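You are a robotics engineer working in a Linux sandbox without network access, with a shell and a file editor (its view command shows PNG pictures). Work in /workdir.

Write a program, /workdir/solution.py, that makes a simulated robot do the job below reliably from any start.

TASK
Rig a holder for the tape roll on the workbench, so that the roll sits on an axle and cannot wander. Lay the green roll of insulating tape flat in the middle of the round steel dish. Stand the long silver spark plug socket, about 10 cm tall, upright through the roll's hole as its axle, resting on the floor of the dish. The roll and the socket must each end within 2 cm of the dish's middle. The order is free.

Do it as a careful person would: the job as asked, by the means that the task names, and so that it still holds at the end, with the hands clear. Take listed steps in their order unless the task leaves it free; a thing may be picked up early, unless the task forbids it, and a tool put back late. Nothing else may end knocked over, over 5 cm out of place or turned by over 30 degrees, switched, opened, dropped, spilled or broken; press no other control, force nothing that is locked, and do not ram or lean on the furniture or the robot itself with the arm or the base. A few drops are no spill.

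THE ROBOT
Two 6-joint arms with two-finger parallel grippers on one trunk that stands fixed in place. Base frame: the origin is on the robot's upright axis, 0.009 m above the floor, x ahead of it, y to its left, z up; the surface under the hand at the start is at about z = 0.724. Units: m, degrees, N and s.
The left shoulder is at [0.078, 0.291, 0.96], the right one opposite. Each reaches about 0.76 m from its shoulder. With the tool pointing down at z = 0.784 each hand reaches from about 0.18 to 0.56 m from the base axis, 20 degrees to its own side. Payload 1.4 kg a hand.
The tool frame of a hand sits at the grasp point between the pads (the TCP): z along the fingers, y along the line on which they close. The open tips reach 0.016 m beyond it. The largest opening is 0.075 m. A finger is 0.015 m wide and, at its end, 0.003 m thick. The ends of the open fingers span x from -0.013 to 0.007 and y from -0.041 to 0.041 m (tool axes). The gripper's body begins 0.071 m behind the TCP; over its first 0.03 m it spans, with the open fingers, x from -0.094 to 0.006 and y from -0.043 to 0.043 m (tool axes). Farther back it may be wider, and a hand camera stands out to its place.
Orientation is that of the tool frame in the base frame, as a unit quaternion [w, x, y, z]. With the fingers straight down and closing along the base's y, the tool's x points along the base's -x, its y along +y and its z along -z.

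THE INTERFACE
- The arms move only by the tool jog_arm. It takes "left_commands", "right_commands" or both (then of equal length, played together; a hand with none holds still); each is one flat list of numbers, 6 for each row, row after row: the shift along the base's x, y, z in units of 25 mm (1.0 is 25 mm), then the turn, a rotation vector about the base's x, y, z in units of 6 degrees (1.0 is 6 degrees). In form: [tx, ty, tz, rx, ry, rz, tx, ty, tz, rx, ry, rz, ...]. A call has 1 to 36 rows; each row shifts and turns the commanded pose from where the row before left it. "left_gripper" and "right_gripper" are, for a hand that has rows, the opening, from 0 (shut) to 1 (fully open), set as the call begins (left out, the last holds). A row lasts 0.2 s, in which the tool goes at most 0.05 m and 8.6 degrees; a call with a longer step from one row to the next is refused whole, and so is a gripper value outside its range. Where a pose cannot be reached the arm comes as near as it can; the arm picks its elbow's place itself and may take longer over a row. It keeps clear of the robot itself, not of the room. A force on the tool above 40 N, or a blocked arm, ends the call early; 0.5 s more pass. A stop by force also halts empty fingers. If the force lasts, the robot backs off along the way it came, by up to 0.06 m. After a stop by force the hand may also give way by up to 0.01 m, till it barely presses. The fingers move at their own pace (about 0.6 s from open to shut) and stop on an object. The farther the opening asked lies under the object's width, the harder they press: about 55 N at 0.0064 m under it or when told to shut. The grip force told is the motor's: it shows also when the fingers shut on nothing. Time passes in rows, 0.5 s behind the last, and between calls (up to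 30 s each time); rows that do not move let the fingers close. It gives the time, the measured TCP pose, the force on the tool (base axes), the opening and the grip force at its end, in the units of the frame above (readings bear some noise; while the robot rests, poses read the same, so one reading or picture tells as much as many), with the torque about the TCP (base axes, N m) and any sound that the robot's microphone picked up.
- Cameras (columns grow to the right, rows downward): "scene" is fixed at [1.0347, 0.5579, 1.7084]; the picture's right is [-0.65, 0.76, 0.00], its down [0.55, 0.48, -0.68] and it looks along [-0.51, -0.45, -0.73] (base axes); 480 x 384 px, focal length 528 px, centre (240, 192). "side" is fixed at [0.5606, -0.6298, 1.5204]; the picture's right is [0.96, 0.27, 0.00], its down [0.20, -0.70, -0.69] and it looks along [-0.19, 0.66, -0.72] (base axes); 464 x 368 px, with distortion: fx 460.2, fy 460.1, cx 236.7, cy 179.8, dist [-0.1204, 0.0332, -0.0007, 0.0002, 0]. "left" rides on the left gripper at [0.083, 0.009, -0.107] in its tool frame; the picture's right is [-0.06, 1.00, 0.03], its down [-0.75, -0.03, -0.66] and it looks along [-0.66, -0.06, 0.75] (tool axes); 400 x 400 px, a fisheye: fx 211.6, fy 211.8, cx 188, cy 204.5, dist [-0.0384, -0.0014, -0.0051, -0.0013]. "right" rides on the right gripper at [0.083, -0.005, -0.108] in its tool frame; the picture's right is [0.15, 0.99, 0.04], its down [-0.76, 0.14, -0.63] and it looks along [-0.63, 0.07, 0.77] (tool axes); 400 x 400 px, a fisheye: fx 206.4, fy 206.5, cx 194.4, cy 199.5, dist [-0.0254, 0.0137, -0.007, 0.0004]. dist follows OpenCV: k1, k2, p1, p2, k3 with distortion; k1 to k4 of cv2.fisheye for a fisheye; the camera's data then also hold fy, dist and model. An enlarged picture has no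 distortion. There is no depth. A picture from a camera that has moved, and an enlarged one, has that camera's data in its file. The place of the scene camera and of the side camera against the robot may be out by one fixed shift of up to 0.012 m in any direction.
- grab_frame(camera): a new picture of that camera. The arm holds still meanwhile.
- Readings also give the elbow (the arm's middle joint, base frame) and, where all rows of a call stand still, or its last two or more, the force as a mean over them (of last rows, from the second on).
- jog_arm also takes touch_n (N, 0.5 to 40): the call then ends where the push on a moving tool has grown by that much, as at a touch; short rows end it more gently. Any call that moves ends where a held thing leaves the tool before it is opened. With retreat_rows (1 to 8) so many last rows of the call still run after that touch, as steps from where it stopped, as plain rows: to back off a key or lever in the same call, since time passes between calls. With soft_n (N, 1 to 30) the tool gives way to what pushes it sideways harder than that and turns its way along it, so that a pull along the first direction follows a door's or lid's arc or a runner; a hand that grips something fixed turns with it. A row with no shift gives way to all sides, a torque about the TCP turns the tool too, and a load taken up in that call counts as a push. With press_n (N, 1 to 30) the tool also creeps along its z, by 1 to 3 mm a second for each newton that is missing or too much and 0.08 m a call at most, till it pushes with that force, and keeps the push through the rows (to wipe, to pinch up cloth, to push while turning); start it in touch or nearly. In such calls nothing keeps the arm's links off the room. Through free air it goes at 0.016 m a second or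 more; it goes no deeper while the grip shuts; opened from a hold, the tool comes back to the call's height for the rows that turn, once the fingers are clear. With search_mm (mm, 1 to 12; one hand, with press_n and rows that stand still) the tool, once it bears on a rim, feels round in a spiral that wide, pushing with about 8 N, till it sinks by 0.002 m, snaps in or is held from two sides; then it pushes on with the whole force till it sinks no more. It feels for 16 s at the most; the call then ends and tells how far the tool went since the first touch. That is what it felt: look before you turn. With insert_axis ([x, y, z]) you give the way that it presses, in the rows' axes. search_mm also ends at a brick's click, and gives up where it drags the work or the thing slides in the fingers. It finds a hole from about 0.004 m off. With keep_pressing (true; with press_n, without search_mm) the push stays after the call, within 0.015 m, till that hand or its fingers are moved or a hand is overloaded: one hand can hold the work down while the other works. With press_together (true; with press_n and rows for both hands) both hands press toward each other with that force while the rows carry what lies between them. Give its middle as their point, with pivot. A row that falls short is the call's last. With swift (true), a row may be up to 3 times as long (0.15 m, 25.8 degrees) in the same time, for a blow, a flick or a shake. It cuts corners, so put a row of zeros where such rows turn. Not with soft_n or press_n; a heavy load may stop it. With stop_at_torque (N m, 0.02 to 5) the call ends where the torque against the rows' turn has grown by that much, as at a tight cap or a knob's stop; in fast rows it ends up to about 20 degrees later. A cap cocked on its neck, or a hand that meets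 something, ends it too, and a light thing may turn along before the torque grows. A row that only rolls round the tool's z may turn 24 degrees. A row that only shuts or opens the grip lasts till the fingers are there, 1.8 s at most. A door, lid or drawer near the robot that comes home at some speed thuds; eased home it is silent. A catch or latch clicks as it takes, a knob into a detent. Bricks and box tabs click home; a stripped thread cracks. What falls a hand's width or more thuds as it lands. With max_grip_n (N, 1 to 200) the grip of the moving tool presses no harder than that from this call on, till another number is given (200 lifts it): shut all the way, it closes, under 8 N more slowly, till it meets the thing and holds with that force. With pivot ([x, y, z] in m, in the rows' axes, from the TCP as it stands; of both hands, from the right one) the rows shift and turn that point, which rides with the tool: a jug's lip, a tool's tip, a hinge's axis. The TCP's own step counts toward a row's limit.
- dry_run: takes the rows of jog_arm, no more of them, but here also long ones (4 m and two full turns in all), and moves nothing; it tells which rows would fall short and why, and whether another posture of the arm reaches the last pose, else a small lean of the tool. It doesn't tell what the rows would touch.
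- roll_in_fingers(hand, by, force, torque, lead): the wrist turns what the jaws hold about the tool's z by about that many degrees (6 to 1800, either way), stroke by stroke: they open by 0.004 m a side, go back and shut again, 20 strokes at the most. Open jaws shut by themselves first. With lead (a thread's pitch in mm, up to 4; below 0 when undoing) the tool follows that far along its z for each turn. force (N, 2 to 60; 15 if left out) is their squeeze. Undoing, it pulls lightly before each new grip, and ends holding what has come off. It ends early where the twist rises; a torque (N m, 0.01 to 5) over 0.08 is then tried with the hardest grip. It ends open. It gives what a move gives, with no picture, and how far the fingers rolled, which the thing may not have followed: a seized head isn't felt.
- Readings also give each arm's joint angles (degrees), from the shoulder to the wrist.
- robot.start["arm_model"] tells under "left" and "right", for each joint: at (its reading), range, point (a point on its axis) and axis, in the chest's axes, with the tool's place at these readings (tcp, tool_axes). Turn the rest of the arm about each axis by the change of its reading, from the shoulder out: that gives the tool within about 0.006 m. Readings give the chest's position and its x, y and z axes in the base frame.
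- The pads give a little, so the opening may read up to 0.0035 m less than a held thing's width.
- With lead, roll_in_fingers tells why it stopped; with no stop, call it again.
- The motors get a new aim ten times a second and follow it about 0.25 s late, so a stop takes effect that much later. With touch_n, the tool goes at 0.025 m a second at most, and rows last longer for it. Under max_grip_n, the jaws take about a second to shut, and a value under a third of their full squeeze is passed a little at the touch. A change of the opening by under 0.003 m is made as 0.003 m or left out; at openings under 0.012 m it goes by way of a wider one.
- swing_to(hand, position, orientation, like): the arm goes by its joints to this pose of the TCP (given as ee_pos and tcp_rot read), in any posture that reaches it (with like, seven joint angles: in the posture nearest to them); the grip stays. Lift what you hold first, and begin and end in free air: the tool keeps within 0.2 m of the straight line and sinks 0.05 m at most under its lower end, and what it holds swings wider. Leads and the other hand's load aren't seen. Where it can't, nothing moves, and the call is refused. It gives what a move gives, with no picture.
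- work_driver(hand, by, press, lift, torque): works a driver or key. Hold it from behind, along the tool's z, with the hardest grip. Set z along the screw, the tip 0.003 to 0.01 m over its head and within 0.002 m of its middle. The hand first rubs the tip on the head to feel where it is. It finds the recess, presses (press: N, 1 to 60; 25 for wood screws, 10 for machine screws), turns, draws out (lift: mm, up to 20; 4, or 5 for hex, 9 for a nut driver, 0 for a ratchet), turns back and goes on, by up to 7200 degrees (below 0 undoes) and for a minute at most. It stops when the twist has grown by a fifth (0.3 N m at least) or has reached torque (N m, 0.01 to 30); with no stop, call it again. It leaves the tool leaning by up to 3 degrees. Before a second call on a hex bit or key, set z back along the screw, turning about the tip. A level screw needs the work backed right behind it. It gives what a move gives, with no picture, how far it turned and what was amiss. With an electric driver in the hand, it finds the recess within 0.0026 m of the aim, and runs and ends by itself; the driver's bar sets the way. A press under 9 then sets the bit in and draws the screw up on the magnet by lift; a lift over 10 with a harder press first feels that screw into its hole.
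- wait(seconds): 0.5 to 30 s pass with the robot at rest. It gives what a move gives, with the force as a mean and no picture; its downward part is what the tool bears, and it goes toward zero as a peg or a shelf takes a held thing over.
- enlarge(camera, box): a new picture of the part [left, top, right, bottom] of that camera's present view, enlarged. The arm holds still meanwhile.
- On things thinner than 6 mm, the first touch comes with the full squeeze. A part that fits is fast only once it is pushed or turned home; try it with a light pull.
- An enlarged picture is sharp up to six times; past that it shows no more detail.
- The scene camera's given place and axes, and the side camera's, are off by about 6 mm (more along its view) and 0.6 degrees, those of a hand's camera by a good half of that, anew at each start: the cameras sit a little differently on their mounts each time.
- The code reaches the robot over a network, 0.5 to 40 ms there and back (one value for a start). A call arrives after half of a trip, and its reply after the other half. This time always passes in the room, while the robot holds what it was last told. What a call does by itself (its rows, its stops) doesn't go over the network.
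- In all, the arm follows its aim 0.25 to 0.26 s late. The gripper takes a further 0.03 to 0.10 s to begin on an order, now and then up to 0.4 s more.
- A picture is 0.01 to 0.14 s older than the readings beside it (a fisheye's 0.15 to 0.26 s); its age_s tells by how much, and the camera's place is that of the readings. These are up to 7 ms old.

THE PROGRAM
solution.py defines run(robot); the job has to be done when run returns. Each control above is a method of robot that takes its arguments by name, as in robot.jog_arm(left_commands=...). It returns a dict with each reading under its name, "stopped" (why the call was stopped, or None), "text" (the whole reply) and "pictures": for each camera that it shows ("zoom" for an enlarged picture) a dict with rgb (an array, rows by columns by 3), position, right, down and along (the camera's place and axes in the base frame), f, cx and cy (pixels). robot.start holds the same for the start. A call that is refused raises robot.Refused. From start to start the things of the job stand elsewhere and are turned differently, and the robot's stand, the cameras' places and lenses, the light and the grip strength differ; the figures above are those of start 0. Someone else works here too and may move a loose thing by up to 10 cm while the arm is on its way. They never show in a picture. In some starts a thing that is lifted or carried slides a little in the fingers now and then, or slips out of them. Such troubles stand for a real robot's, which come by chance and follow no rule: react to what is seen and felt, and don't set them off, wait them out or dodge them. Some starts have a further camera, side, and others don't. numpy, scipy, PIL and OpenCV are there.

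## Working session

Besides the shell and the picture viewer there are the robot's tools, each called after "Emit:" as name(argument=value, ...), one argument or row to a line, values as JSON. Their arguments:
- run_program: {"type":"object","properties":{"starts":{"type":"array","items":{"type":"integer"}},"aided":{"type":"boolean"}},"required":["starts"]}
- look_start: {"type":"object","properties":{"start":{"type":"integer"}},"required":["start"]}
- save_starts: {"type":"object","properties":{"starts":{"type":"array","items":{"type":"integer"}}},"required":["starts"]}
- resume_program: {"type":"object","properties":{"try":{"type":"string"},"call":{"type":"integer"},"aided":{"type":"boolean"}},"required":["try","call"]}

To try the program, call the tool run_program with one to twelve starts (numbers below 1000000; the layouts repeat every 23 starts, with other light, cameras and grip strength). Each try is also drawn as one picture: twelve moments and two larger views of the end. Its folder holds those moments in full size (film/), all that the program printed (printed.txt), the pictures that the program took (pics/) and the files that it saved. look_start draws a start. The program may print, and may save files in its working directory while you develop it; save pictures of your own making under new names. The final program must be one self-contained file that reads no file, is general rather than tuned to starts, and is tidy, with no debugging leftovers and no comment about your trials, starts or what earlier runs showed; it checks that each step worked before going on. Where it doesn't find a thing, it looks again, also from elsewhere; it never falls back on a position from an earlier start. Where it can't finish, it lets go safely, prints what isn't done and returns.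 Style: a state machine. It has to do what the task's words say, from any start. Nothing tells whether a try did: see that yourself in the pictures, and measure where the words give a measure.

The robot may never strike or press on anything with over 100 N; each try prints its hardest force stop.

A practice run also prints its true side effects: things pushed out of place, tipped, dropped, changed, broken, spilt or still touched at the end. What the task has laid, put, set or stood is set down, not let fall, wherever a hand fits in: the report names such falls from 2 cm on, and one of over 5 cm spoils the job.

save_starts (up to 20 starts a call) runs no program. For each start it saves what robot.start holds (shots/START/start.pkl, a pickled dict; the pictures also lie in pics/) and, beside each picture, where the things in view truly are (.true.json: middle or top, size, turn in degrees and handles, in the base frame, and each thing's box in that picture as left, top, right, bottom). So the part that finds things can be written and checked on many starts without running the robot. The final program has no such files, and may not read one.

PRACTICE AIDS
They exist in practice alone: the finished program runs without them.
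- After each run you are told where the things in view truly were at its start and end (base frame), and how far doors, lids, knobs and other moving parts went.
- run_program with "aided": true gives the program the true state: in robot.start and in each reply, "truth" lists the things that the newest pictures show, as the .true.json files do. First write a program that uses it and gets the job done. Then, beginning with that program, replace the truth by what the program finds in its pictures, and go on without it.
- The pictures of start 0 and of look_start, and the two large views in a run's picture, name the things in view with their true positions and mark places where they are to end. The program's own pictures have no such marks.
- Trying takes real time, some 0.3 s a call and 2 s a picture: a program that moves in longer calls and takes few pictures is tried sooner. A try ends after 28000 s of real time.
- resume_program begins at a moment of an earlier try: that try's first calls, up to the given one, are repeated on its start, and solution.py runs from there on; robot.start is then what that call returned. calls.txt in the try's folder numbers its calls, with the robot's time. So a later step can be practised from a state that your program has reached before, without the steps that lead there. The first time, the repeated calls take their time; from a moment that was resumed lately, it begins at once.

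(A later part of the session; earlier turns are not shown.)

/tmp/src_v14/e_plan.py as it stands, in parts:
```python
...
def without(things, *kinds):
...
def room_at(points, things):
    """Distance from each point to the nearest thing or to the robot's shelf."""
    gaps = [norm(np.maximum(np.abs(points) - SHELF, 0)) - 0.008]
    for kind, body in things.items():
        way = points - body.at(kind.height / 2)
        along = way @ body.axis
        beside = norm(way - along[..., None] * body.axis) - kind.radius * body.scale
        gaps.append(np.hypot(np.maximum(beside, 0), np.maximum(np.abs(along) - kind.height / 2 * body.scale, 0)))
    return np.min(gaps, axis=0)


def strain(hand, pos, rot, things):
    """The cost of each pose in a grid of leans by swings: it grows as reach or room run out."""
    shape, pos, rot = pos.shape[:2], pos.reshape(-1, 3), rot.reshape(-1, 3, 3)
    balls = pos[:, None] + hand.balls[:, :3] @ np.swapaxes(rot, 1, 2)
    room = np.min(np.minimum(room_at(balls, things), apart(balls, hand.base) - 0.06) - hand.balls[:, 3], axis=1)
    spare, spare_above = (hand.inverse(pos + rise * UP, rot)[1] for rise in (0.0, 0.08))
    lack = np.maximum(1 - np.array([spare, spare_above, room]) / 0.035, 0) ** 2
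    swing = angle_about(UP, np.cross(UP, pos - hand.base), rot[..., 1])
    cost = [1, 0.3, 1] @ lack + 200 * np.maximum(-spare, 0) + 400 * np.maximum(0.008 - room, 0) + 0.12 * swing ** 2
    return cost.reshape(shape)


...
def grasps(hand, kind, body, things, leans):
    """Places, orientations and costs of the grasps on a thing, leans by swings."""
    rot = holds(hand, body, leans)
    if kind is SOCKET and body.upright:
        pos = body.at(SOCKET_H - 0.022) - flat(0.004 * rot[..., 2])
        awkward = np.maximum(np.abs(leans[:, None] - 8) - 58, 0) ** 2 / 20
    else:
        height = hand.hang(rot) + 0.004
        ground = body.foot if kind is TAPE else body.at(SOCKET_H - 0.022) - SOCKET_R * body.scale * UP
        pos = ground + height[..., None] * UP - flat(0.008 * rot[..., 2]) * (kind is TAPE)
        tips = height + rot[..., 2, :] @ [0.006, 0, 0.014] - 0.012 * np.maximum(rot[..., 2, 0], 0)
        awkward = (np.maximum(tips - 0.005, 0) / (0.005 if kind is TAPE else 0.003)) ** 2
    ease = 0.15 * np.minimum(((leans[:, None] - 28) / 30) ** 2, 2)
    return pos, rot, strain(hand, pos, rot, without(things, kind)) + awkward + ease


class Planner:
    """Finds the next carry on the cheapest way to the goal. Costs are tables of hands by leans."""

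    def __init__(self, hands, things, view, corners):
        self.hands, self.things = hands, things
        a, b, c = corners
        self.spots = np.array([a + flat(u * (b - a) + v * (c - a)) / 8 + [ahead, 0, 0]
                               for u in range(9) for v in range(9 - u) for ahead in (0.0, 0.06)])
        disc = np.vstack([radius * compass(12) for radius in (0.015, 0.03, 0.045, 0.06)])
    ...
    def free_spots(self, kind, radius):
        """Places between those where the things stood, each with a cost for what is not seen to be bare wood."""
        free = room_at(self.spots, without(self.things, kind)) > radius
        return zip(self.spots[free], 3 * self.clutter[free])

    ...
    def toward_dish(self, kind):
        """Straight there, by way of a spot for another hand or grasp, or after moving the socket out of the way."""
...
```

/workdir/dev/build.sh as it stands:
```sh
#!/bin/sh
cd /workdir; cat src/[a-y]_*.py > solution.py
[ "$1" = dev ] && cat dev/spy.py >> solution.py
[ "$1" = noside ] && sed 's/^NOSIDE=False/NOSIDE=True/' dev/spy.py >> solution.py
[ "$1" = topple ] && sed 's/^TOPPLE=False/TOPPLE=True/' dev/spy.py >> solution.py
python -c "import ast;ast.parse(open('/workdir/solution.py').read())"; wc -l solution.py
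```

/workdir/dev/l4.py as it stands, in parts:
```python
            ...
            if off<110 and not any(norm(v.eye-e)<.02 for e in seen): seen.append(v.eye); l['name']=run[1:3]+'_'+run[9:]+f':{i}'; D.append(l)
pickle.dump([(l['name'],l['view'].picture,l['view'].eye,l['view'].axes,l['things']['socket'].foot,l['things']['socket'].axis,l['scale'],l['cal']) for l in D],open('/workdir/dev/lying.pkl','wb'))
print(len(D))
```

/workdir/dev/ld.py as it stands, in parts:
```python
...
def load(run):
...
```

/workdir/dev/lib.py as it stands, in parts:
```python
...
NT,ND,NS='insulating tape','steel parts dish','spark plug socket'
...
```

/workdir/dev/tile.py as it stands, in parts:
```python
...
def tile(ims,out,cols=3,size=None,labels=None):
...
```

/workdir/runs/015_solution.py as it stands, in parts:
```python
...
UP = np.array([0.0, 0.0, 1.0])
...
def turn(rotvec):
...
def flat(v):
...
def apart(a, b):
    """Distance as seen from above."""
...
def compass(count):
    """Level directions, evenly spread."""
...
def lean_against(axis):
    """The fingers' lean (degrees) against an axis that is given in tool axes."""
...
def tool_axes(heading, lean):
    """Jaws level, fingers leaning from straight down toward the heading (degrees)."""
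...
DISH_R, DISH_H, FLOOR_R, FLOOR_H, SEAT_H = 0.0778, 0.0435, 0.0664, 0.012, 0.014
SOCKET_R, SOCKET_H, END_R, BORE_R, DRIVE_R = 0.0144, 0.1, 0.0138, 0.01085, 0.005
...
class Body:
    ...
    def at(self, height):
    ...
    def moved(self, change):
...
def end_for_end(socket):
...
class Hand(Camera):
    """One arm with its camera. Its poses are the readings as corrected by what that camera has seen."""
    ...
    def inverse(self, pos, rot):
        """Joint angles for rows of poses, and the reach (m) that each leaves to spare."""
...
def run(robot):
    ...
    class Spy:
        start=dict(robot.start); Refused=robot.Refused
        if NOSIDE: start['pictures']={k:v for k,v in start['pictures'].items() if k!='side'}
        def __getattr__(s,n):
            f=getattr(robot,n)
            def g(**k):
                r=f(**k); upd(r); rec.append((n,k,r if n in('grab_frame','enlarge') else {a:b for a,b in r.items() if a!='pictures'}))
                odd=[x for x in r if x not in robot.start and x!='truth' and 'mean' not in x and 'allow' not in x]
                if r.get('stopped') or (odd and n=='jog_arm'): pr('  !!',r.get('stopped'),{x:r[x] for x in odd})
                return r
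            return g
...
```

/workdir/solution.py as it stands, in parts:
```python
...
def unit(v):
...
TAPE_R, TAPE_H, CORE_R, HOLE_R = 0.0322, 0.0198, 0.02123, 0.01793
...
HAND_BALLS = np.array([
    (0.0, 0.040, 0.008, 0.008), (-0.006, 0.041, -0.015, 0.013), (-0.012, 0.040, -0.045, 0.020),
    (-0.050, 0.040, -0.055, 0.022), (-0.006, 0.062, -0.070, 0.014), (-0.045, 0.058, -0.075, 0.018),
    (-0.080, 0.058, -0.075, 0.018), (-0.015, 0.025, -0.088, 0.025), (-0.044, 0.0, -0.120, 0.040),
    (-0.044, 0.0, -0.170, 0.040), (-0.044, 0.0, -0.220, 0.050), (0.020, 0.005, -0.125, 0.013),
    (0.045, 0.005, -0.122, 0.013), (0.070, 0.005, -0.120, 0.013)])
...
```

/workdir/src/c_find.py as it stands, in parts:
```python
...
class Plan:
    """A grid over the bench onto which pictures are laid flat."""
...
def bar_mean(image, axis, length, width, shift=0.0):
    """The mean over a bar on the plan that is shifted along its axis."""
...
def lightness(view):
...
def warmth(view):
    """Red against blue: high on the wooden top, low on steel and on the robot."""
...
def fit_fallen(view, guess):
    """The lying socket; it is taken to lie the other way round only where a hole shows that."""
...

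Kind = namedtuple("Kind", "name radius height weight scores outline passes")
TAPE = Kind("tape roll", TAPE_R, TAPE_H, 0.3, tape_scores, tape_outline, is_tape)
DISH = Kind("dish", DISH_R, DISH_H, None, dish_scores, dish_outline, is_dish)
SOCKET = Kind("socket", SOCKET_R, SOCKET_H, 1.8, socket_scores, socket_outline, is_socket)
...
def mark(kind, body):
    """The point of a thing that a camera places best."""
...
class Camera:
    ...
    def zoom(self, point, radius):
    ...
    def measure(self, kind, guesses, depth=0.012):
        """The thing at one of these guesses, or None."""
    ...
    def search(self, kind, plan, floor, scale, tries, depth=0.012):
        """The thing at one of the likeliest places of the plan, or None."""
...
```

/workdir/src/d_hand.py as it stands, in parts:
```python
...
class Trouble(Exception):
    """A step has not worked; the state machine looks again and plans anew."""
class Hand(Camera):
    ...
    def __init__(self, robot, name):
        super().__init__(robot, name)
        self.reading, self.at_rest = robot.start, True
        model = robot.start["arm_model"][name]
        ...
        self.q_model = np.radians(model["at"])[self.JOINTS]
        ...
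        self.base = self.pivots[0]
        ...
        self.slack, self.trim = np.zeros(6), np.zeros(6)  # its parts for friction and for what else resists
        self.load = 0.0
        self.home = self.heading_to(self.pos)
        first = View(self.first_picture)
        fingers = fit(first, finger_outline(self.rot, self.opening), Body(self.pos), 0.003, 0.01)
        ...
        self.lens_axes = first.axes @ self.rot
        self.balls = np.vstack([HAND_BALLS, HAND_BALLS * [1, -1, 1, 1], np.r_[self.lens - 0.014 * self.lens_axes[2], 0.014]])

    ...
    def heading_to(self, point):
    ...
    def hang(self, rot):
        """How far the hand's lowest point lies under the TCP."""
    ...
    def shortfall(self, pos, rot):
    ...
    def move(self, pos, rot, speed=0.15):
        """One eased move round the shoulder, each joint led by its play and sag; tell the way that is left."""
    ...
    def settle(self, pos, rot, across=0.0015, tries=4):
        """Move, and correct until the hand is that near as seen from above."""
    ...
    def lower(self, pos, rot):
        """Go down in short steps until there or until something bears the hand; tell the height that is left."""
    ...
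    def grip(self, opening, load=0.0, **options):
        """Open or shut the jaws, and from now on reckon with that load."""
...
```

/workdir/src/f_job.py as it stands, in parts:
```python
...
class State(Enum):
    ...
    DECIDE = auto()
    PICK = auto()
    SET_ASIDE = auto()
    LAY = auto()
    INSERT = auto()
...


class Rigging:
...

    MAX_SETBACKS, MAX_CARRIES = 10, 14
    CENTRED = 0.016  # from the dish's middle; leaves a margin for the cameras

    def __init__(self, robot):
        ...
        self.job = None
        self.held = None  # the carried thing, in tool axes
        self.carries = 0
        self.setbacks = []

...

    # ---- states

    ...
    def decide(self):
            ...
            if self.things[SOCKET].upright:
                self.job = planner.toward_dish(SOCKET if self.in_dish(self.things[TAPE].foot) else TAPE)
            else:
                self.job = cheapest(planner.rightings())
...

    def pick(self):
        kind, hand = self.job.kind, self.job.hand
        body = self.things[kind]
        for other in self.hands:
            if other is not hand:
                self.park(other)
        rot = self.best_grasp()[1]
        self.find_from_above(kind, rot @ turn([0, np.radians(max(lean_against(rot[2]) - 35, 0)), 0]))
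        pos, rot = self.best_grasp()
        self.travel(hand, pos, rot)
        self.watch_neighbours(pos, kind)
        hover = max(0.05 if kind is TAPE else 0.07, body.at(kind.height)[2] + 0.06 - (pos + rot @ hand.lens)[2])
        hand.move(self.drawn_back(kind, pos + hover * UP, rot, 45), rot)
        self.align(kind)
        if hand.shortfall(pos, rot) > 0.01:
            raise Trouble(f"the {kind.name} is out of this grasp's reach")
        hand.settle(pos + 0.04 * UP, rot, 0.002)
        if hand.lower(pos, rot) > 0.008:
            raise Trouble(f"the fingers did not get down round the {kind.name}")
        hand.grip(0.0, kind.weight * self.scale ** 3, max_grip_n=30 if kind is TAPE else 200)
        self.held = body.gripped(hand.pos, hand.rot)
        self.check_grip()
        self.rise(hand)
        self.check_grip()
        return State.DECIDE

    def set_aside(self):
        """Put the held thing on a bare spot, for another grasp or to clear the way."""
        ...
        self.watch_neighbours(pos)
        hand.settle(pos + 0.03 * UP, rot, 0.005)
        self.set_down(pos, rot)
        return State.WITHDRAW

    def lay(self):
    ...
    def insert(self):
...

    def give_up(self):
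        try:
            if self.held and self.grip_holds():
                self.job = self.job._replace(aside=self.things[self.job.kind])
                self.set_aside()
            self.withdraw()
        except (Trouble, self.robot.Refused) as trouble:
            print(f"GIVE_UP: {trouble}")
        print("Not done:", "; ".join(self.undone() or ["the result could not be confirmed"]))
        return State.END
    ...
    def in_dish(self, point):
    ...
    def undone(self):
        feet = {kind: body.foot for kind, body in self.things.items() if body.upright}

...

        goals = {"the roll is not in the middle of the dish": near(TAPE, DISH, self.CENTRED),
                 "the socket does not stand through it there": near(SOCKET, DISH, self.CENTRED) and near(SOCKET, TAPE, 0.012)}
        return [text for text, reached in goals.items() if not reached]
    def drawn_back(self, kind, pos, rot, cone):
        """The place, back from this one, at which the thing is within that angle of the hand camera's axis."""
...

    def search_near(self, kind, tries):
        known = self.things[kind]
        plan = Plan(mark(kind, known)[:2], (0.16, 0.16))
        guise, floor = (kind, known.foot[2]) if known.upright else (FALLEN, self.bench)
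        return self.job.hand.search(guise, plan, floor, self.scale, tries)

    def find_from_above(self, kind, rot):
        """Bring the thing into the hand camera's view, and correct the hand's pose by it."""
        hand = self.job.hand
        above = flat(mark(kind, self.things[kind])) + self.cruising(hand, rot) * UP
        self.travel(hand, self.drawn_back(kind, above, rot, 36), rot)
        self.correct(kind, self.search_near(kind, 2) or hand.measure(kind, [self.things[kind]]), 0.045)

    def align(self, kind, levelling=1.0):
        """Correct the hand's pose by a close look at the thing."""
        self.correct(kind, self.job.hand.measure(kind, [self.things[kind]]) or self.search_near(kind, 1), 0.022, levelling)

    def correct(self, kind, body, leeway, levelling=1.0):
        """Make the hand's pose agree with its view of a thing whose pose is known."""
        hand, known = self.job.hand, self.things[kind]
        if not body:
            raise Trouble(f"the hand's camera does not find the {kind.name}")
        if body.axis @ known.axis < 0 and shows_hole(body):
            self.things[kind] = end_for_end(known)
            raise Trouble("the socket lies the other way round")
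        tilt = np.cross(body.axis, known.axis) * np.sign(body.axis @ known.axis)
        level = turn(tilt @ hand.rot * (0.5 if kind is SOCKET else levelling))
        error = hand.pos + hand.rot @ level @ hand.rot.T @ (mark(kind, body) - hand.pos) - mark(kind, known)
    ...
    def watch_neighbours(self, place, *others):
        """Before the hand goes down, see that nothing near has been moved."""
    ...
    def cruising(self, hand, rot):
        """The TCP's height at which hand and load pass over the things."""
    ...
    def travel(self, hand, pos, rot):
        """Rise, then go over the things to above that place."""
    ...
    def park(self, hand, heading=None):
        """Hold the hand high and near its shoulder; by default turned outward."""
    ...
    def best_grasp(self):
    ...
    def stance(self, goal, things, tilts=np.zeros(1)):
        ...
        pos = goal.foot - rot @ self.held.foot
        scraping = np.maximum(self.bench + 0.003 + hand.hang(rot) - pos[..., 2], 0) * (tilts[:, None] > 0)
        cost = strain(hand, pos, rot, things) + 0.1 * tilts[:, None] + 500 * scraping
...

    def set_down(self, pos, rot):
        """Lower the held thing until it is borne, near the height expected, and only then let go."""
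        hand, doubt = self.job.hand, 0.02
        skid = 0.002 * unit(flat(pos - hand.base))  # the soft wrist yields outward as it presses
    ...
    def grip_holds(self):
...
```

```bash
cd /workdir && cat > dev/ed.py <<'E'
def edit(p,*pairs):
    p='/workdir/'+p; s=open(p).read()
    for a,b in pairs:
        if isinstance(a,tuple):
            i=s.index(a[0]); j=s.index(a[1],i); s=s[:i]+b+s[j:]
        else:
            assert s.count(a)==1,(s.count(a),a)
            s=s.replace(a,b)
    open(p,'w').write(s)
E
python - <<'E'
import sys; sys.path.insert(0,'/workdir/dev')
from ed import edit
edit('src/c_find.py',
('''Kind = namedtuple(''','''def find_sheen(view, known):
    """The lying socket near its known place, by its sheen; from close by its flanks mirror the wood and fade."""
    middle, length, width = known.at(SOCKET_H / 2), SOCKET_H * known.scale, 2 * SOCKET_R * known.scale
    plan = Plan(middle[:2], (0.13, 0.13))
    sheen, seen = plan.lay(view, lightness(view) - 4 * warmth(view), middle[2] + 0.35 * width)
    sheen = seen * np.clip(sheen - np.median(sheen), 0, 1)
    score = sum(share * bar_mean(sheen, known.axis, long, wide)
                for share, long, wide in ((1, length, width), (0.3, length, width / 2), (-1, length + 0.02, width + 0.02)))
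    peaks = plan.peaks((score - 0.05) * (apart(plan.points, middle) < 0.03), 0.05, 1)
    return known.moved(np.r_[flat(peaks[0][1] - middle), 0, 0, 0]) if peaks else None


Kind = namedtuple('''))
edit('src/d_hand.py',
("self.lens - 0.014 * self.lens_axes[2], 0.014]","self.lens - 0.014 * self.lens_axes[2], 0.016]"),
('''        self.load = 0.0
''','''        self.load = 0.0
        self.unlucky = []  # the jaws' directions in steps that have failed
'''))
edit('src/e_plan.py',
('''        gaps.append(np.hypot(''','''        if kind is DISH:
            beside = np.maximum(beside, (FLOOR_R - DISH_R) * body.scale - beside)
        gaps.append(np.hypot('''),
('''    return cost.reshape(shape)
''','''    cost += sum(0.2 * np.exp(20 * (rot[..., 1] @ jaws - 1)) for jaws in hand.unlucky)
    return cost.reshape(shape)
'''),
('"""The cost of each pose in a grid of leans by swings: it grows as reach or room run out."""','"""The cost of each pose in a grid of leans by swings: it grows as reach or room run out, and where a step failed."""'),
("height = hand.hang(rot) + 0.004","height = hand.hang(rot) + 0.002"),
("body.at(SOCKET_H - 0.022) - SOCKET_R","body.at(SOCKET_H - 0.03) - SOCKET_R"),
("np.maximum(tips - 0.005, 0) / (0.005 if","np.maximum(tips - 0.003, 0) / (0.006 if"),
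("free = room_at(self.spots, without(self.things, kind)) > radius","free = (room_at(self.spots, without(self.things, kind)) > radius) & (apart(self.spots, self.things[DISH].foot) > DISH_R)"))
edit('src/f_job.py',
("MAX_SETBACKS, MAX_CARRIES = 10, 14","MAX_SETBACKS, MAX_CARRIES = 20, 30"),
(("        self.carries = 0\n","    # ---- states"),'''        self.dropped = set()  # the things that have slipped out and not been set down since
        self.carries = self.setbacks = 0

    def run(self):
        state = State.SURVEY
        while state is not State.END:
            state = self.attempt(state)

    def attempt(self, state):
        try:
            return getattr(self, state.name.lower())()
        except (Trouble, self.robot.Refused) as trouble:
            print(f"{state.name}: {trouble}")
        if self.job:
            self.job.hand.unlucky.append(self.job.hand.rot[:, 1])
        self.setbacks += 1
        return State.WITHDRAW if self.setbacks < self.MAX_SETBACKS else State.GIVE_UP

'''),
('''                self.job = planner.toward_dish(SOCKET if self.in_dish(self.things[TAPE].foot) else TAPE)
''','''                laid = self.in_dish(self.things[TAPE].foot) and TAPE not in self.dropped
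                self.job = planner.toward_dish(SOCKET if laid else TAPE)
'''),
(("    def pick(self):","        self.held = body.gripped"),'''    def pick(self):
        kind, hand = self.job.kind, self.job.hand
        body = self.things[kind]
        self.park(next(other for other in self.hands if other is not hand))
        rot = self.best_grasp()[1]
        steep = rot @ turn([0, np.radians(max(lean_against(rot[2]) - 35, 0)), 0])
        if body.upright:
            self.find_from_above(kind, steep)
        else:
            self.find_fallen(steep)
        pos, rot = self.best_grasp()
        self.travel(hand, pos, rot)
        self.watch_neighbours(pos, kind)
        if body.upright:
            hover = max(0.05 if kind is TAPE else 0.07, body.at(kind.height)[2] + 0.06 - (pos + rot @ hand.lens)[2])
            hand.move(self.drawn_back(kind, pos + hover * UP, rot, 45), rot)
            self.align(kind)
        if hand.shortfall(pos, rot) > 0.01:
            raise Trouble(f"the {kind.name} is out of this grasp's reach")
        hand.settle(pos + 0.04 * UP, rot, 0.002)
        doubt = 0.0 if body.upright else 0.006
        if hand.lower(pos - doubt * UP, rot) > 0.008 + 2 * doubt:
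            raise Trouble(f"the fingers did not get down round the {kind.name}")
        gentle = kind is TAPE and kind not in self.dropped
        hand.grip(0.0, kind.weight * self.scale ** 3, max_grip_n=30 if gentle else 200)
'''),
('''        hand.settle(pos + 0.03 * UP, rot, 0.005)
        self.set_down(pos, rot)
''','''        hand.settle(pos + 0.045 * UP, rot, 0.005)
        self.set_down(pos, rot, doubt=0.04)
'''),
('''            else:
                self.held = None
                if hand.opening''','''            else:
                if self.held:
                    self.dropped.add(self.job.kind)
                self.held = None
                if hand.opening'''),
(("    def give_up(self):","        print(\"Not done:\""),'''    def give_up(self):
        """Put back what is held, take the hand away and tell what is left to do."""
        if self.held and self.grip_holds():
            self.job = self.job._replace(aside=self.things[self.job.kind])
            self.attempt(State.SET_ASIDE)
        self.held = None
        self.attempt(State.WITHDRAW)
'''),
("feet = {kind: body.foot for kind, body in self.things.items() if body.upright}","feet = {kind: body.foot for kind, body in without(self.things, *self.dropped).items() if body.upright}"),
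('''{"the roll is not in the middle of the dish"''','''{"the roll is not laid in the middle of the dish"'''),
('''"the socket does not stand through it there"''','''"the socket is not stood through it there"'''),
(("    def search_near(self","    def align(self"),'''    def search_near(self, kind, tries):
        foot = self.things[kind].foot
        return self.job.hand.search(kind, Plan(foot[:2], (0.16, 0.16)), foot[2], self.scale, tries)

    def look_down_on(self, kind, rot):
        hand = self.job.hand
        above = flat(mark(kind, self.things[kind])) + self.cruising(hand, rot) * UP
        self.travel(hand, self.drawn_back(kind, above, rot, 36), rot)

    def find_from_above(self, kind, rot):
        """Bring the thing into the hand camera's view, and correct the hand's pose by it."""
        self.look_down_on(kind, rot)
        self.correct(kind, self.search_near(kind, 2) or self.job.hand.measure(kind, [self.things[kind]]), 0.045)

    def find_fallen(self, rot):
        """Correct the hand's pose by the dish, which has a sharp outline, and then sideways by the lying socket."""
        hand, known = self.job.hand, self.things[SOCKET]
        self.find_from_above(DISH, tool_axes(hand.heading_to(self.things[DISH].foot), 30))
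        self.look_down_on(SOCKET, rot)
        view = hand.zoom(mark(SOCKET, known), 0.09)
        body = find_sheen(view, known)
        self.correct(SOCKET, body, 0.045)
        if fit_fallen(view, body).axis @ known.axis < 0:
            self.things[SOCKET] = end_for_end(known)
            raise Trouble("the socket lies the other way round")

'''),
(("        if body.axis @ known.axis < 0 and shows_hole","        level = turn("),'''        tilt = np.cross(body.axis, known.axis)
'''),
)
E
sh dev/build.sh topple
```

```text
1385 solution.py
```

Emit:
run_program(
  starts=[9,16,18,19,21,22],
  aided=true,
)

```text
start 9: the program crashed; ended at 72 s after 65 calls; force stops 0; side effects: insulating tape is still touched; picture: runs/018_start9/film.png
truly, at the start (base frame, m): insulating tape middle [0.391, -0.116, 0.788], turned 135.0 degrees; steel parts dish middle [0.686, 0.07, 0.8], turned 177.0 degrees; spark plug socket middle [0.475, 0.048, 0.828], turned -102.0 degrees; socket middle [0.397, -0.469, 0.793], turned -176.0 degrees; ratchet middle [0.314, -0.452, 0.794], turned -92.0 degrees
truly, at the end (base frame, m): insulating tape middle [0.389, -0.116, 0.833], turned 36.0 degrees; steel parts dish middle [0.686, 0.07, 0.8], turned 177.0 degrees; spark plug socket middle [0.475, 0.048, 0.828], turned -102.0 degrees; socket middle [0.397, -0.469, 0.793], turned -176.0 degrees; ratchet middle [0.314, -0.452, 0.794], turned -92.0 degrees; plastic tub middle [0.766, -0.334, 0.824], turned -126.0 degrees
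truly, parts that move: spare jack stand release lever turns from 0 (shut) to 48 (open) degrees: -0 at the start, -0 to -0 on the way, -0 at the end
LAY: stopped in row 10 (left hand): the held thing left the tool; the commanded pose is now the measured one
Traceback (most recent call last):
  File "solution.py", line 1381, in run
    try: _run(Spy())
         ~~~~^^^^^^^
  File "solution.py", line 1319, in run
    Rigging(robot).run()
    ~~~~~~~~~~~~~~~~~~^^
  File "solution.py", line 955, in run
    state = self.attempt(state)
  File "solution.py", line 959, in attempt
    return getattr(self, state.name.lower())()
           ~~~~~~~~~~~~~~~~~~~~~~~~~~~~~~~~~^^
  File "solution.py", line 1334, in g
    r=f(*a,**k)
  File "solution.py", line 1039, in set_aside
    self.set_down(pos, rot, doubt=0.04)
    ~~~~~~~~~~~~~^^^^^^^^^^^^^^^^^^^^^^
TypeError: Rigging.set_down() got an unexpected keyword argument 'doubt'

start 16: the program crashed; ended at 152 s after 129 calls; force stops 0; side effects: socket tipped; socket is still touched; picture: runs/018_start16/film.png
truly, at the start (base frame, m): insulating tape middle [0.502, -0.232, 0.752], turned -147.0 degrees; steel parts dish middle [0.517, 0.195, 0.763], turned -61.0 degrees; spark plug socket middle [0.38, 0.028, 0.789], turned 2.0 degrees; ratchet middle [0.525, -0.501, 0.758], turned -92.0 degrees; socket middle [0.634, -0.426, 0.756], turned -44.0 degrees; extension bar middle [0.639, -0.562, 0.751], turned -131.0 degrees
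truly, at the end (base frame, m): insulating tape middle [0.517, 0.197, 0.765], turned -115.0 degrees; steel parts dish middle [0.517, 0.195, 0.763], turned -61.0 degrees; spark plug socket middle [0.422, -0.113, 0.788], turned 179.0 degrees; ratchet middle [0.525, -0.501, 0.758], turned -92.0 degrees; plastic tub middle [0.737, -0.304, 0.789], turned -49.0 degrees; socket middle [0.634, -0.426, 0.756], turned -44.0 degrees; extension bar middle [0.639, -0.562, 0.751], turned -131.0 degrees
truly, parts that move: jack stand release lever turns from 0 (shut) to 48 (open) degrees: -0 at the start, -0 to -0 on the way, -0 at the end; jack stand post slides from 0 (shut) to 127 (open) mm: 25.1 at the start, 25.1 to 25.1 on the way, 25.1 at the end
PICK: toppled on purpose
PICK: the socket lies the other way round
Traceback (most recent call last):
  File "solution.py", line 1381, in run
    try: _run(Spy())
         ~~~~^^^^^^^
  File "solution.py", line 1319, in run
    Rigging(robot).run()
    ~~~~~~~~~~~~~~~~~~^^
  File "solution.py", line 955, in run
    state = self.attempt(state)
  File "solution.py", line 959, in attempt
    return getattr(self, state.name.lower())()
           ~~~~~~~~~~~~~~~~~~~~~~~~~~~~~~~~~^^
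  File "solution.py", line 1334, in g
    r=f(*a,**k)
  File "solution.py", line 1039, in set_aside
    self.set_down(pos, rot, doubt=0.04)
    ~~~~~~~~~~~~~^^^^^^^^^^^^^^^^^^^^^^
TypeError: Rigging.set_down() got an unexpected keyword argument 'doubt'

start 18: the program ran to its end; ended at 449 s after 370 calls; force stops 0; side effects: none; picture: runs/018_start18/film.png
truly, at the start (base frame, m): insulating tape middle [0.656, -0.102, 0.74], turned -167.0 degrees; steel parts dish middle [0.695, 0.172, 0.752], turned 93.0 degrees; spark plug socket middle [0.467, 0.03, 0.777], turned 85.0 degrees; extension bar middle [0.346, -0.448, 0.741], turned -127.0 degrees; funnel middle [0.318, -0.631, 0.793], turned -152.0 degrees; ratchet middle [0.308, -0.355, 0.746], turned -130.0 degrees; socket middle [0.43, -0.362, 0.745], turned -111.0 degrees; lid middle [0.492, -0.72, 0.938], turned -88.0 degrees; new spark plug middle [0.192, -0.582, 0.743], turned -69.0 degrees; spark plug carton middle [0.2, -0.579, 0.739], turned -159.0 degrees; spare jack stand release lever middle [0.248, -0.746, 0.899], turned to -0.0 degrees (shut 0.0, open 48.0); motor oil bottle middle [0.492, -0.72, 0.838], turned -88.0 degrees; spare jack stand post middle [0.261, -0.783, 0.925], slid to -0.0 (shut 0.0, open 0.127); spare jack stand middle [0.262, -0.784, 0.849], turned -127.0 degrees; new air filter middle [0.165, -0.673, 0.741], turned -150.0 degrees; wire brush middle [0.107, -0.56, 0.752], turned -152.0 degrees
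truly, at the end (base frame, m): insulating tape middle [0.715, -0.018, 0.74], turned 168.0 degrees; steel parts dish middle [0.695, 0.172, 0.752], turned 93.0 degrees; spark plug socket middle [0.467, 0.03, 0.777], turned 85.0 degrees; ratchet middle [0.308, -0.355, 0.746], turned -130.0 degrees; extension bar middle [0.346, -0.448, 0.741], turned -127.0 degrees; socket middle [0.43, -0.362, 0.745], turned -111.0 degrees; funnel middle [0.318, -0.631, 0.793], turned -152.0 degrees; new spark plug middle [0.192, -0.582, 0.743], turned -69.0 degrees; spark plug carton middle [0.2, -0.579, 0.739], turned -159.0 degrees; spare jack stand release lever middle [0.248, -0.746, 0.899], turned to -0.0 degrees (shut 0.0, open 48.0); wire brush middle [0.107, -0.56, 0.752], turned -152.0 degrees; spare jack stand post middle [0.261, -0.783, 0.925], slid to -0.0 (shut 0.0, open 0.127); new air filter middle [0.165, -0.673, 0.741], turned -150.0 degrees; spare jack stand middle [0.262, -0.784, 0.849], turned -127.0 degrees; motor oil bottle middle [0.492, -0.72, 0.838], turned -88.0 degrees
truly, parts that move: spare jack stand release lever turns from 0 (shut) to 48 (open) degrees: -0 at the start, -0 to -0 on the way, -0 at the end; spare jack stand post slides from 0 (shut) to 127 (open) mm: -0 at the start, -0 to -0 on the way, -0 at the end
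PICK: the tape roll is not where it was
PICK: the tape roll is out of this grasp's reach
PICK: the tape roll is out of this grasp's reach
PICK: the tape roll is out of this grasp's reach
PICK: the tape roll is out of this grasp's reach
PICK: the tape roll is out of this grasp's reach
PICK: the tape roll is out of this grasp's reach
PICK: the tape roll is out of this grasp's reach
PICK: the tape roll is out of this grasp's reach
PICK: the tape roll is out of this grasp's reach
PICK: the tape roll is out of this grasp's reach
PICK: the tape roll is out of this grasp's reach
PICK: the tape roll is out of this grasp's reach
PICK: the tape roll is out of this grasp's reach
PICK: the tape roll is out of this grasp's reach
PICK: the tape roll is out of this grasp's reach
PICK: the tape roll is out of this grasp's reach
PICK: the tape roll is out of this grasp's reach
PICK: the tape roll is out of this grasp's reach
PICK: the tape roll is out of this grasp's reach
Not done: the roll is not laid in the middle of the dish; the socket is not stood through it there

start 19: the program crashed; ended at 41 s after 37 calls; force stops 0; side effects: insulating tape is still touched; picture: runs/018_start19/film.png
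truly, at the start (base frame, m): insulating tape middle [0.736, -0.28, 0.797], turned 141.0 degrees; steel parts dish middle [0.598, 0.136, 0.809], turned 88.0 degrees; spark plug socket middle [0.533, -0.179, 0.837], turned -91.0 degrees
truly, at the end (base frame, m): insulating tape middle [0.567, -0.067, 0.846], turned 135.0 degrees; steel parts dish middle [0.598, 0.136, 0.809], turned 88.0 degrees; spark plug socket middle [0.533, -0.179, 0.837], turned -91.0 degrees; plastic tub middle [0.968, -0.039, 0.832], turned -117.0 degrees
Traceback (most recent call last):
  File "solution.py", line 1381, in run
    try: _run(Spy())
         ~~~~^^^^^^^
  File "solution.py", line 1319, in run
    Rigging(robot).run()
    ~~~~~~~~~~~~~~~~~~^^
  File "solution.py", line 955, in run
    state = self.attempt(state)
  File "solution.py", line 959, in attempt
    return getattr(self, state.name.lower())()
           ~~~~~~~~~~~~~~~~~~~~~~~~~~~~~~~~~^^
  File "solution.py", line 1334, in g
    r=f(*a,**k)
  File "solution.py", line 1039, in set_aside
    self.set_down(pos, rot, doubt=0.04)
    ~~~~~~~~~~~~~^^^^^^^^^^^^^^^^^^^^^^
TypeError: Rigging.set_down() got an unexpected keyword argument 'doubt'

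start 21: the program crashed; ended at 126 s after 113 calls; force stops 0; side effects: socket is still touched; picture: runs/018_start21/film.png
truly, at the start (base frame, m): insulating tape middle [0.288, 0.221, 0.788], turned -162.0 degrees; steel parts dish middle [0.525, 0.578, 0.799], turned 51.0 degrees; spark plug socket middle [0.291, 0.312, 0.827], turned 83.0 degrees; wire brush middle [0.477, -0.401, 0.797], turned -81.0 degrees; new spark plug middle [0.602, -0.277, 0.791], turned 5.0 degrees; spark plug carton middle [0.601, -0.268, 0.787], turned -85.0 degrees; new air filter middle [0.623, -0.391, 0.788], turned 70.0 degrees; extension bar middle [0.581, -0.16, 0.787], turned -132.0 degrees; funnel middle [0.735, -0.265, 0.842], turned -31.0 degrees; ratchet middle [0.549, -0.009, 0.794], turned -36.0 degrees; spare jack stand release lever middle [0.756, -0.386, 0.957], turned to -0.0 degrees (shut 0.0, open 48.0); socket middle [0.571, 0.038, 0.792], turned -26.0 degrees; spare jack stand middle [0.797, -0.399, 0.904], turned -77.0 degrees; spare jack stand post middle [0.795, -0.4, 0.985], slid to -0.0 (shut 0.0, open 0.135)
truly, at the end (base frame, m): insulating tape middle [0.523, 0.58, 0.802], turned 165.0 degrees; steel parts dish middle [0.525, 0.578, 0.799], turned 51.0 degrees; spark plug socket middle [0.408, 0.448, 0.866], turned -128.0 degrees; wire brush middle [0.477, -0.401, 0.797], turned -81.0 degrees; plastic tub middle [0.764, 0.421, 0.823], turned -75.0 degrees; new air filter middle [0.623, -0.391, 0.788], turned 70.0 degrees; new spark plug middle [0.602, -0.277, 0.791], turned 5.0 degrees; spark plug carton middle [0.601, -0.268, 0.787], turned -85.0 degrees
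truly, parts that move: spare jack stand release lever turns from 0 (shut) to 48 (open) degrees: -0 at the start, -0 to -0 on the way, -0 at the end; spare jack stand post slides from 0 (shut) to 135 (open) mm: -0 at the start, -0 to -0 on the way, -0 at the end; jack stand release lever turns from 0 (shut) to 48 (open) degrees: -0 at the start, -0 to -0 on the way, -0 at the end; jack stand post slides from 0 (shut) to 135 (open) mm: 26.7 at the start, 26.7 to 26.7 on the way, 26.7 at the end
PICK: toppled on purpose
Traceback (most recent call last):
  File "solution.py", line 1381, in run
    try: _run(Spy())
         ~~~~^^^^^^^
  File "solution.py", line 1319, in run
    Rigging(robot).run()
    ~~~~~~~~~~~~~~~~~~^^
  File "solution.py", line 955, in run
    state = self.attempt(state)
  File "solution.py", line 959, in attempt
    return getattr(self, state.name.lower())()
           ~~~~~~~~~~~~~~~~~~~~~~~~~~~~~~~~~^^
  File "solution.py", line 1334, in g
    r=f(*a,**k)
  File "solution.py", line 1039, in set_aside
    self.set_down(pos, rot, doubt=0.04)
    ~~~~~~~~~~~~~^^^^^^^^^^^^^^^^^^^^^^
TypeError: Rigging.set_down() got an unexpected keyword argument 'doubt'

start 22: the program crashed; ended at 144 s after 159 calls; force stops 0; side effects: socket tipped; socket is still touched; picture: runs/018_start22/film.png
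truly, at the start (base frame, m): insulating tape middle [0.411, -0.159, 0.732], turned 154.0 degrees; steel parts dish middle [0.621, 0.133, 0.743], turned -145.0 degrees; spark plug socket middle [0.525, -0.018, 0.769], turned -73.0 degrees; socket middle [0.349, -0.402, 0.736], turned -130.0 degrees; ratchet middle [0.251, -0.381, 0.739], turned -103.0 degrees
truly, at the end (base frame, m): insulating tape middle [0.625, 0.133, 0.745], turned 157.0 degrees; steel parts dish middle [0.621, 0.133, 0.743], turned -145.0 degrees; spark plug socket middle [0.43, -0.139, 0.783], turned -176.0 degrees; ratchet middle [0.251, -0.381, 0.739], turned -103.0 degrees; plastic tub middle [0.753, -0.384, 0.765], turned -115.0 degrees
truly, parts that move: spare jack stand release lever turns from 0 (shut) to 48 (open) degrees: -0 at the start, -0 to -0 on the way, -0 at the end; spare jack stand post slides from 0 (shut) to 127 (open) mm: -0 at the start, -0 to -0 on the way, -0 at the end
PICK: the tape roll is not where it was
PICK: toppled on purpose
Traceback (most recent call last):
  File "solution.py", line 1381, in run
    try: _run(Spy())
         ~~~~^^^^^^^
  File "solution.py", line 1319, in run
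    Rigging(robot).run()
    ~~~~~~~~~~~~~~~~~~^^
  File "solution.py", line 955, in run
    state = self.attempt(state)
  File "solution.py", line 959, in attempt
    return getattr(self, state.name.lower())()
           ~~~~~~~~~~~~~~~~~~~~~~~~~~~~~~~~~^^
  File "solution.py", line 1334, in g
    r=f(*a,**k)
  File "solution.py", line 1039, in set_aside
    self.set_down(pos, rot, doubt=0.04)
    ~~~~~~~~~~~~~^^^^^^^^^^^^^^^^^^^^^^
TypeError: Rigging.set_down() got an unexpected keyword argument 'doubt'
```

```bash
cd /workdir && python - <<'E'
import sys; sys.path.insert(0,'/workdir/dev')
from ed import edit
edit('src/f_job.py',("def set_down(self, pos, rot):","def set_down(self, pos, rot, doubt=0.02):"),("hand, doubt = self.job.hand, 0.02","hand = self.job.hand"),
("self.bench + 0.003 + hand.hang(rot)","self.bench + 0.001 + hand.hang(rot)"))
E
grep -v " fit " runs/018_start18/log.txt | awk '($1>=20 && $1<=52)' | grep "job\| mv \|correct\|things" | cut -c1-150; python - <<'E'
import sys; sys.path.insert(0,'/workdir/dev')
from ld import *
st,rec=pickle.load(open('/workdir/runs/018_start18/rec.pkl','rb'))
class R: start=st
h=Hand(R,'right'); print(h.base,h.pivots[1],np.degrees(h.limits).round())
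for lean in (40,48,52,56,60,64,70,80):
    rot=tool_axes(0,lean); out=[]
    for z in (0.731+h.hang(rot)+.002,0.78,0.81):
        P=flat(h.base)+np.array([[r,0,z] for r in np.arange(.5,.85,.001)]); sp=h.inverse(P,np.tile(rot,(len(P),1,1)))[1]
        out+=[(P[sp>-.002][-1]-h.base)[0],(P[sp>-.009][-1]-h.base)[0]]
    print(lean,np.round(out,3),'tips',round(h.hang(rot)+.002+rot[2]@[.006,0,.014],4))
E
```

```text
 21       mv r [ 0.654 -0.095  0.797] lean 44 [1.5 0.9 7.3] [ 0.2 -0.8  0. ] [-1.2, -1.4, 2.9] 0.075
 26       mv r [ 0.654 -0.095  0.883] lean 45 [-0.6 -0.2 -4.4] [-0.3  0.3  0.3] [-7.4, -3.3, -3.1] 0.075
 27       mv r [ 0.293 -0.456  0.975] lean 20 [-1.2  2.2  0.4] [-0.2 -0.1 -0.2] [2.0, -1.5, 0.4] 0.075
 33  things {'tape roll': array([ 0.719, -0.008,  0.731]), 'dish': array([0.697, 0.183, 0.731]), 'socket': array([0.469, 0.039, 0.731])} 0.92914562071
 34  job 9.58 tape roll right (array([0.621, 0.009, 0.731]), array([0., 0., 1.]))
 35       mv r [ 0.7   -0.016  0.884] lean 35 [-70.9 -35.1   0.1] [ 0.1 -0.4  0.1] [8.8, 3.7, 1.5] 0.075
 38   correct tape roll offset [ 3.5  9.5 16.7] skew [-1.4  5.3  1. ]
 39       mv r [ 0.713 -0.011  0.888] lean 52 [-21.9 -10.2   2.3] [ 0.2 -0.5 -0.4] [-8.7, -3.4, 0.1] 0.075
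 44       mv r [ 0.713 -0.011  0.812] lean 52 [-13.1  -4.9   3.1] [ 0.2 -0.2  0.2] [5.1, 3.1, 0.2] 0.075
 46   correct tape roll offset [ 6.2  1.8 23.9] skew [-2.4  5.8  2.5]
 47       mv r [ 0.697 -0.008  0.889] lean 52 [-12.1  -5.3  -4.1] [-0.2  0.4  0.2] [-1.3, -0.9, -2.7] 0.075
 48       mv r [ 0.293 -0.456  0.975] lean 20 [0.7 2.  4.4] [-0.7 -0.9 -0.2] [3.4, -0.2, -0.5] 0.075
 51  things {'tape roll': array([ 0.719, -0.008,  0.731]), 'dish': array([0.697, 0.183, 0.731]), 'socket': array([0.469, 0.039, 0.731])} 0.92914562071
 52  job 8.5 tape roll right (array([0.605, 0.024, 0.731]), array([0., 0., 1.]))
[ 0.06   -0.2999  0.9191] [ 0.0774 -0.3098  0.96  ] [[-148.  173.]
 [ -88.  118.]
 [   2.  175.]
 [ -88.   88.]
 [   2.  178.]
 [-118.  118.]]
40 [0.65  0.657 0.648 0.655 0.646 0.653] tips 0.0015
48 [0.677 0.684 0.678 0.685 0.676 0.683] tips 0.0015
52 [0.69  0.697 0.691 0.698 0.69  0.697] tips 0.0078
56 [0.703 0.71  0.703 0.71  0.703 0.71 ] tips 0.0193
60 [0.714 0.721 0.714 0.721 0.715 0.722] tips 0.0308
64 [0.725 0.732 0.724 0.731 0.725 0.732] tips 0.0423
70 [0.738 0.745 0.736 0.743 0.739 0.746] tips 0.0592
80 [0.755 0.762 0.749 0.756 0.754 0.761] tips 0.0863
```

```bash
cd /workdir && cat dev/common.py | head -20; python - <<'E'
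import sys; sys.path.insert(0,'/workdir/dev')
from lib import *
import json,pickle
R=[];P=[]
rng=np.random.default_rng(0); mv=compass(72)[:,None]*np.linspace(.04,.1,5)[:,None]; mv=mv.reshape(-1,3)
for s in range(23):
    T={t['name']:t for t in json.load(open(f'/workdir/shots/{s}/pics/000_scene.true.json'))}
    r=[];p=[]
    for n in(NT,ND,NS):
        c=np.array(T[n]['centre']); f=lambda c:np.minimum(apart(c,np.array([.06,.3,0])),apart(c,np.array([.06,-.3,0])))
        r.append(f(c)); p.append(np.mean(f(c+mv)>{NT:.695,ND:.72,NS:.74}[n]))
    R.append(r);P.append(p)
print(np.sort(R,0).T.round(3)); print(np.mean(P,0))
E
grep -l "not where it was" runs/*/log.txt
```

```text
import pickle, json, glob, os, numpy as np
def load(s):
    d=pickle.load(open(f'/workdir/shots/{s}/start.pkl','rb'))
    T={}
    for f in glob.glob(f'/workdir/shots/{s}/pics/*.true.json'):
        cam=os.path.basename(f)[4:-10]
        for t in json.load(open(f))['things']:
            T.setdefault(t['name'],dict(t,boxes={}))['boxes'][cam]=t.get('box')
    return d,T
runs/011_start2/log.txt
runs/012_start17/log.txt
runs/014_start16/log.txt
runs/015_start16/log.txt
runs/018_start18/log.txt
runs/018_start22/log.txtTraceback (most recent call last):
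  File "<stdin>", line 7, in <module>
TypeError: string indices must be integers, not 'str'
```

```bash
cd /workdir && python - <<'E'
import sys; sys.path.insert(0,'/workdir/dev')
from lib import *
R=[];P=[]
mv=compass(72)[:,None]*np.linspace(.04,.1,5)[:,None]; mv=mv.reshape(-1,3)
for s in range(23):
    T=load(s)[1]
    r=[];p=[]
    for n in(NT,ND,NS):
        c=np.array(T[n]['centre']); f=lambda c:np.minimum(apart(c,np.array([.06,.3,0])),apart(c,np.array([.06,-.3,0])))
        r.append(f(c)); p.append(np.mean(f(c+mv)>{NT:.695,ND:.72,NS:.74}[n]))
    R.append(r);P.append(p)
print(np.sort(R,0).T.round(3)); print(np.mean(P,0))
import re
for f in sorted(glob.glob('/workdir/runs/*/log.txt')):
    last=None
    for l in open(f):
        m=re.findall(r'[is]\[([-\d., ]+)\]t(\d+)',l)
        if 'not where it was' in l: flag=l.strip()
        if len(m)==3:
            T=np.array([eval(x[0]) for x in m])
            if last is not None and 'SURVEY' in l and flag: print(f[14:26],flag,(T-last)[:,:2].ravel().round(3))
            if 'DECIDE' in l: last=T; flag=None
E
```

```text
[[0.241 0.248 0.378 0.379 0.399 0.404 0.409 0.41  0.446 0.447 0.457 0.462 0.472 0.472 0.479 0.489 0.499 0.537 0.543 0.582 0.628 0.676 0.691]
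 [0.413 0.465 0.469 0.488 0.51  0.522 0.525 0.541 0.542 0.558 0.562 0.567 0.576 0.585 0.605 0.605 0.648 0.648 0.666 0.667 0.676 0.694 0.699]
 [0.2   0.231 0.3   0.35  0.391 0.396 0.4   0.42  0.424 0.437 0.454 0.475 0.477 0.486 0.488 0.488 0.492 0.526 0.528 0.544 0.562 0.575 0.579]]
[0.0432 0.0601 0.    ]
011_start2/l 22 PRINT PICK: the tape roll is not where it was [ 0.051 -0.091  0.     0.     0.     0.   ]
012_start17/ 21 PRINT PICK: the tape roll is not where it was [0.059 0.046 0.    0.    0.    0.   ]
014_start16/ 168 PRINT PICK: the socket is not where it was [0. 0. 0. 0. 0. 0.]
015_start16/ 115 PRINT PICK: the socket is not where it was [0. 0. 0. 0. 0. 0.]
015_start16/ 170 PRINT PICK: the socket is not where it was [0. 0. 0. 0. 0. 0.]
018_start18/ 25 PRINT PICK: the tape roll is not where it was [0.059 0.084 0.    0.    0.    0.   ]
018_start22/ 23 PRINT PICK: the tape roll is not where it was [0.073 0.042 0.    0.    0.    0.   ]
```

```bash
cd /workdir && python - <<'E'
import sys; sys.path.insert(0,'/workdir/dev')
from ed import edit
edit('src/e_plan.py',('''class Planner:''','''def hook(hand, tape, things):
    """Start, end and orientation of a pull toward the shoulder, the hand rolled so that one fingertip is in the roll."""
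    leans = np.arange(46.0, 69, 2)
    rot = tool_axes(hand.heading_to(tape.foot), leans)[:, None] @ turn(np.outer([0.7, -0.7], UP))
    start = tape.at(0.8 * TAPE_H) - np.einsum("lsij,sj->lsi", rot, HAND_BALLS[0, :3] * [[1, 1, 1], [1, -1, 1]])
    end = start + 0.06 * unit(flat(hand.base - tape.foot))
    cost = strain(hand, start, rot, things) + strain(hand, end, rot, things) + 0.15 * leans[:, None]
    best = np.unravel_index(np.argmin(cost), cost.shape)
    return start[best], end[best], rot[best]


class Planner:'''))
edit('src/f_job.py',("    PICK = auto()\n","    PICK = auto()\n    DRAW_NEAR = auto()\n"),
('''        if hand.shortfall(pos, rot) > 0.01:
''','''        if kind is TAPE and hand.shortfall(pos, rot) > 0.007 and not self.in_dish(body.foot):
            return State.DRAW_NEAR
        if hand.shortfall(pos, rot) > 0.012:
'''),
('''    def set_aside(self):''','''    def draw_near(self):
        """Slide a roll that lies too far out for a grasp toward the robot."""
        hand = self.job.hand
        start, end, rot = hook(hand, self.things[TAPE], without(self.things, TAPE))
        self.travel(hand, start, rot)
        hand.settle(start + 0.03 * UP, rot, 0.003)
        hand.lower(start, rot)
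        hand.move(end, rot, 0.03)
        return State.WITHDRAW

    def set_aside(self):'''))
E
sh dev/build.sh dev; python - <<'E'
s=open('/workdir/solution.py').read()
# resume needs the start's pictures and model
s=s.replace("start=dict(robot.start); Refused","start=dict(robot.start,**({} if 'scene' in robot.start.get('pictures',{}) and 'left' in robot.start['pictures'] else dict(pictures={c:robot.grab_frame(camera=c)['pictures'][c] for c in('scene','side','left','right')}))); Refused")
open('/workdir/solution.py','w').write(s)
E
grep -n "arm_model" dev/*.py | head -5
```

```text
1409 solution.py
dev/bl.py:5:base=np.array(st['arm_model'][h]['point'][0])+st['chest position']
dev/explib.py:10:        m=start['arm_model'][side]; keep=[0,1,3,4,5,6]
dev/k1.py:6:        print(side,d['arm_model'][side])
dev/kin.py:10:        m=start['arm_model'][side]; keep=[0,1,3,4,5,6]
```

Emit:
resume_program(
  try="018_start18",
  call=27,
  aided=true,
)

```text
start 18: the program ran to its end; ended at 236 s after 148 calls; force stops 0; side effects: none; picture: runs/019_start18/film.png
truly, at the start (base frame, m): insulating tape middle [0.656, -0.102, 0.74], turned -167.0 degrees; steel parts dish middle [0.695, 0.172, 0.752], turned 93.0 degrees; spark plug socket middle [0.467, 0.03, 0.777], turned 85.0 degrees; extension bar middle [0.346, -0.448, 0.741], turned -127.0 degrees; funnel middle [0.318, -0.631, 0.793], turned -152.0 degrees; ratchet middle [0.308, -0.355, 0.746], turned -130.0 degrees; socket middle [0.43, -0.362, 0.745], turned -111.0 degrees; lid middle [0.492, -0.72, 0.938], turned -88.0 degrees; new spark plug middle [0.192, -0.582, 0.743], turned -69.0 degrees; spark plug carton middle [0.2, -0.579, 0.739], turned -159.0 degrees; spare jack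 stand release lever middle [0.248, -0.746, 0.899], turned to -0.0 degrees (shut 0.0, open 48.0); motor oil bottle middle [0.492, -0.72, 0.838], turned -88.0 degrees; spare jack stand post middle [0.261, -0.783, 0.925], slid to -0.0 (shut 0.0, open 0.127); spare jack stand middle [0.262, -0.784, 0.849], turned -127.0 degrees; new air filter middle [0.165, -0.673, 0.741], turned -150.0 degrees; wire brush middle [0.107, -0.56, 0.752], turned -152.0 degrees
truly, at the end (base frame, m): insulating tape middle [0.715, -0.018, 0.74], turned 168.0 degrees; steel parts dish middle [0.695, 0.172, 0.752], turned 93.0 degrees; spark plug socket middle [0.467, 0.03, 0.777], turned 85.0 degrees; lid middle [0.492, -0.72, 0.938], turned -88.0 degrees; motor oil bottle middle [0.492, -0.72, 0.838], turned -88.0 degrees; funnel middle [0.318, -0.631, 0.793], turned -152.0 degrees; extension bar middle [0.346, -0.448, 0.741], turned -127.0 degrees; socket middle [0.43, -0.362, 0.745], turned -111.0 degrees; spare jack stand release lever middle [0.248, -0.746, 0.899], turned to -0.0 degrees (shut 0.0, open 48.0); spare jack stand post middle [0.261, -0.783, 0.925], slid to -0.0 (shut 0.0, open 0.127); ratchet middle [0.308, -0.355, 0.746], turned -130.0 degrees; spare jack stand middle [0.262, -0.784, 0.849], turned -127.0 degrees; new spark plug middle [0.192, -0.582, 0.743], turned -69.0 degrees; spark plug carton middle [0.2, -0.579, 0.739], turned -159.0 degrees; red mower front right wheel middle [0.817, -0.462, 1.141], turned to -0.0 degrees (shut 0.0, open 360.0); new air filter middle [0.165, -0.673, 0.741], turned -150.0 degrees
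truly, parts that move: spare jack stand release lever turns from 0 (shut) to 48 (open) degrees: -0 at the start, -0 to -0 on the way, -0 at the end; spare jack stand post slides from 0 (shut) to 127 (open) mm: -0 at the start, -0 to -0 on the way, -0 at the end; jack stand release lever turns from 0 (shut) to 48 (open) degrees: -0 at the start, -0 to -0 on the way, -0 at the end; red mower front right wheel turns from 0 (shut) to 360 (open) degrees: -0 at the start, -0 to -0 on the way, -0 at the end
WITHDRAW: the right arm has stopped short
WITHDRAW: the right arm has stopped short
WITHDRAW: the right arm has stopped short
WITHDRAW: the right arm has stopped short
DRAW_NEAR: the right arm has stopped short
WITHDRAW: the right arm has stopped short
WITHDRAW: the right arm has stopped short
WITHDRAW: the right arm has stopped short
WITHDRAW: the right arm has stopped short
PICK: the right arm has stopped short
WITHDRAW: the right arm has stopped short
PICK: the right arm has stopped short
WITHDRAW: the right arm has stopped short
PICK: the right arm has stopped short
WITHDRAW: the right arm has stopped short
PICK: the right arm has stopped short
WITHDRAW: the right arm has stopped short
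PICK: the right arm has stopped short
WITHDRAW: the right arm has stopped short
PICK: the right arm has stopped short
WITHDRAW: the right arm has stopped short
Not done: the roll is not laid in the middle of the dish; the socket is not stood through it there
```

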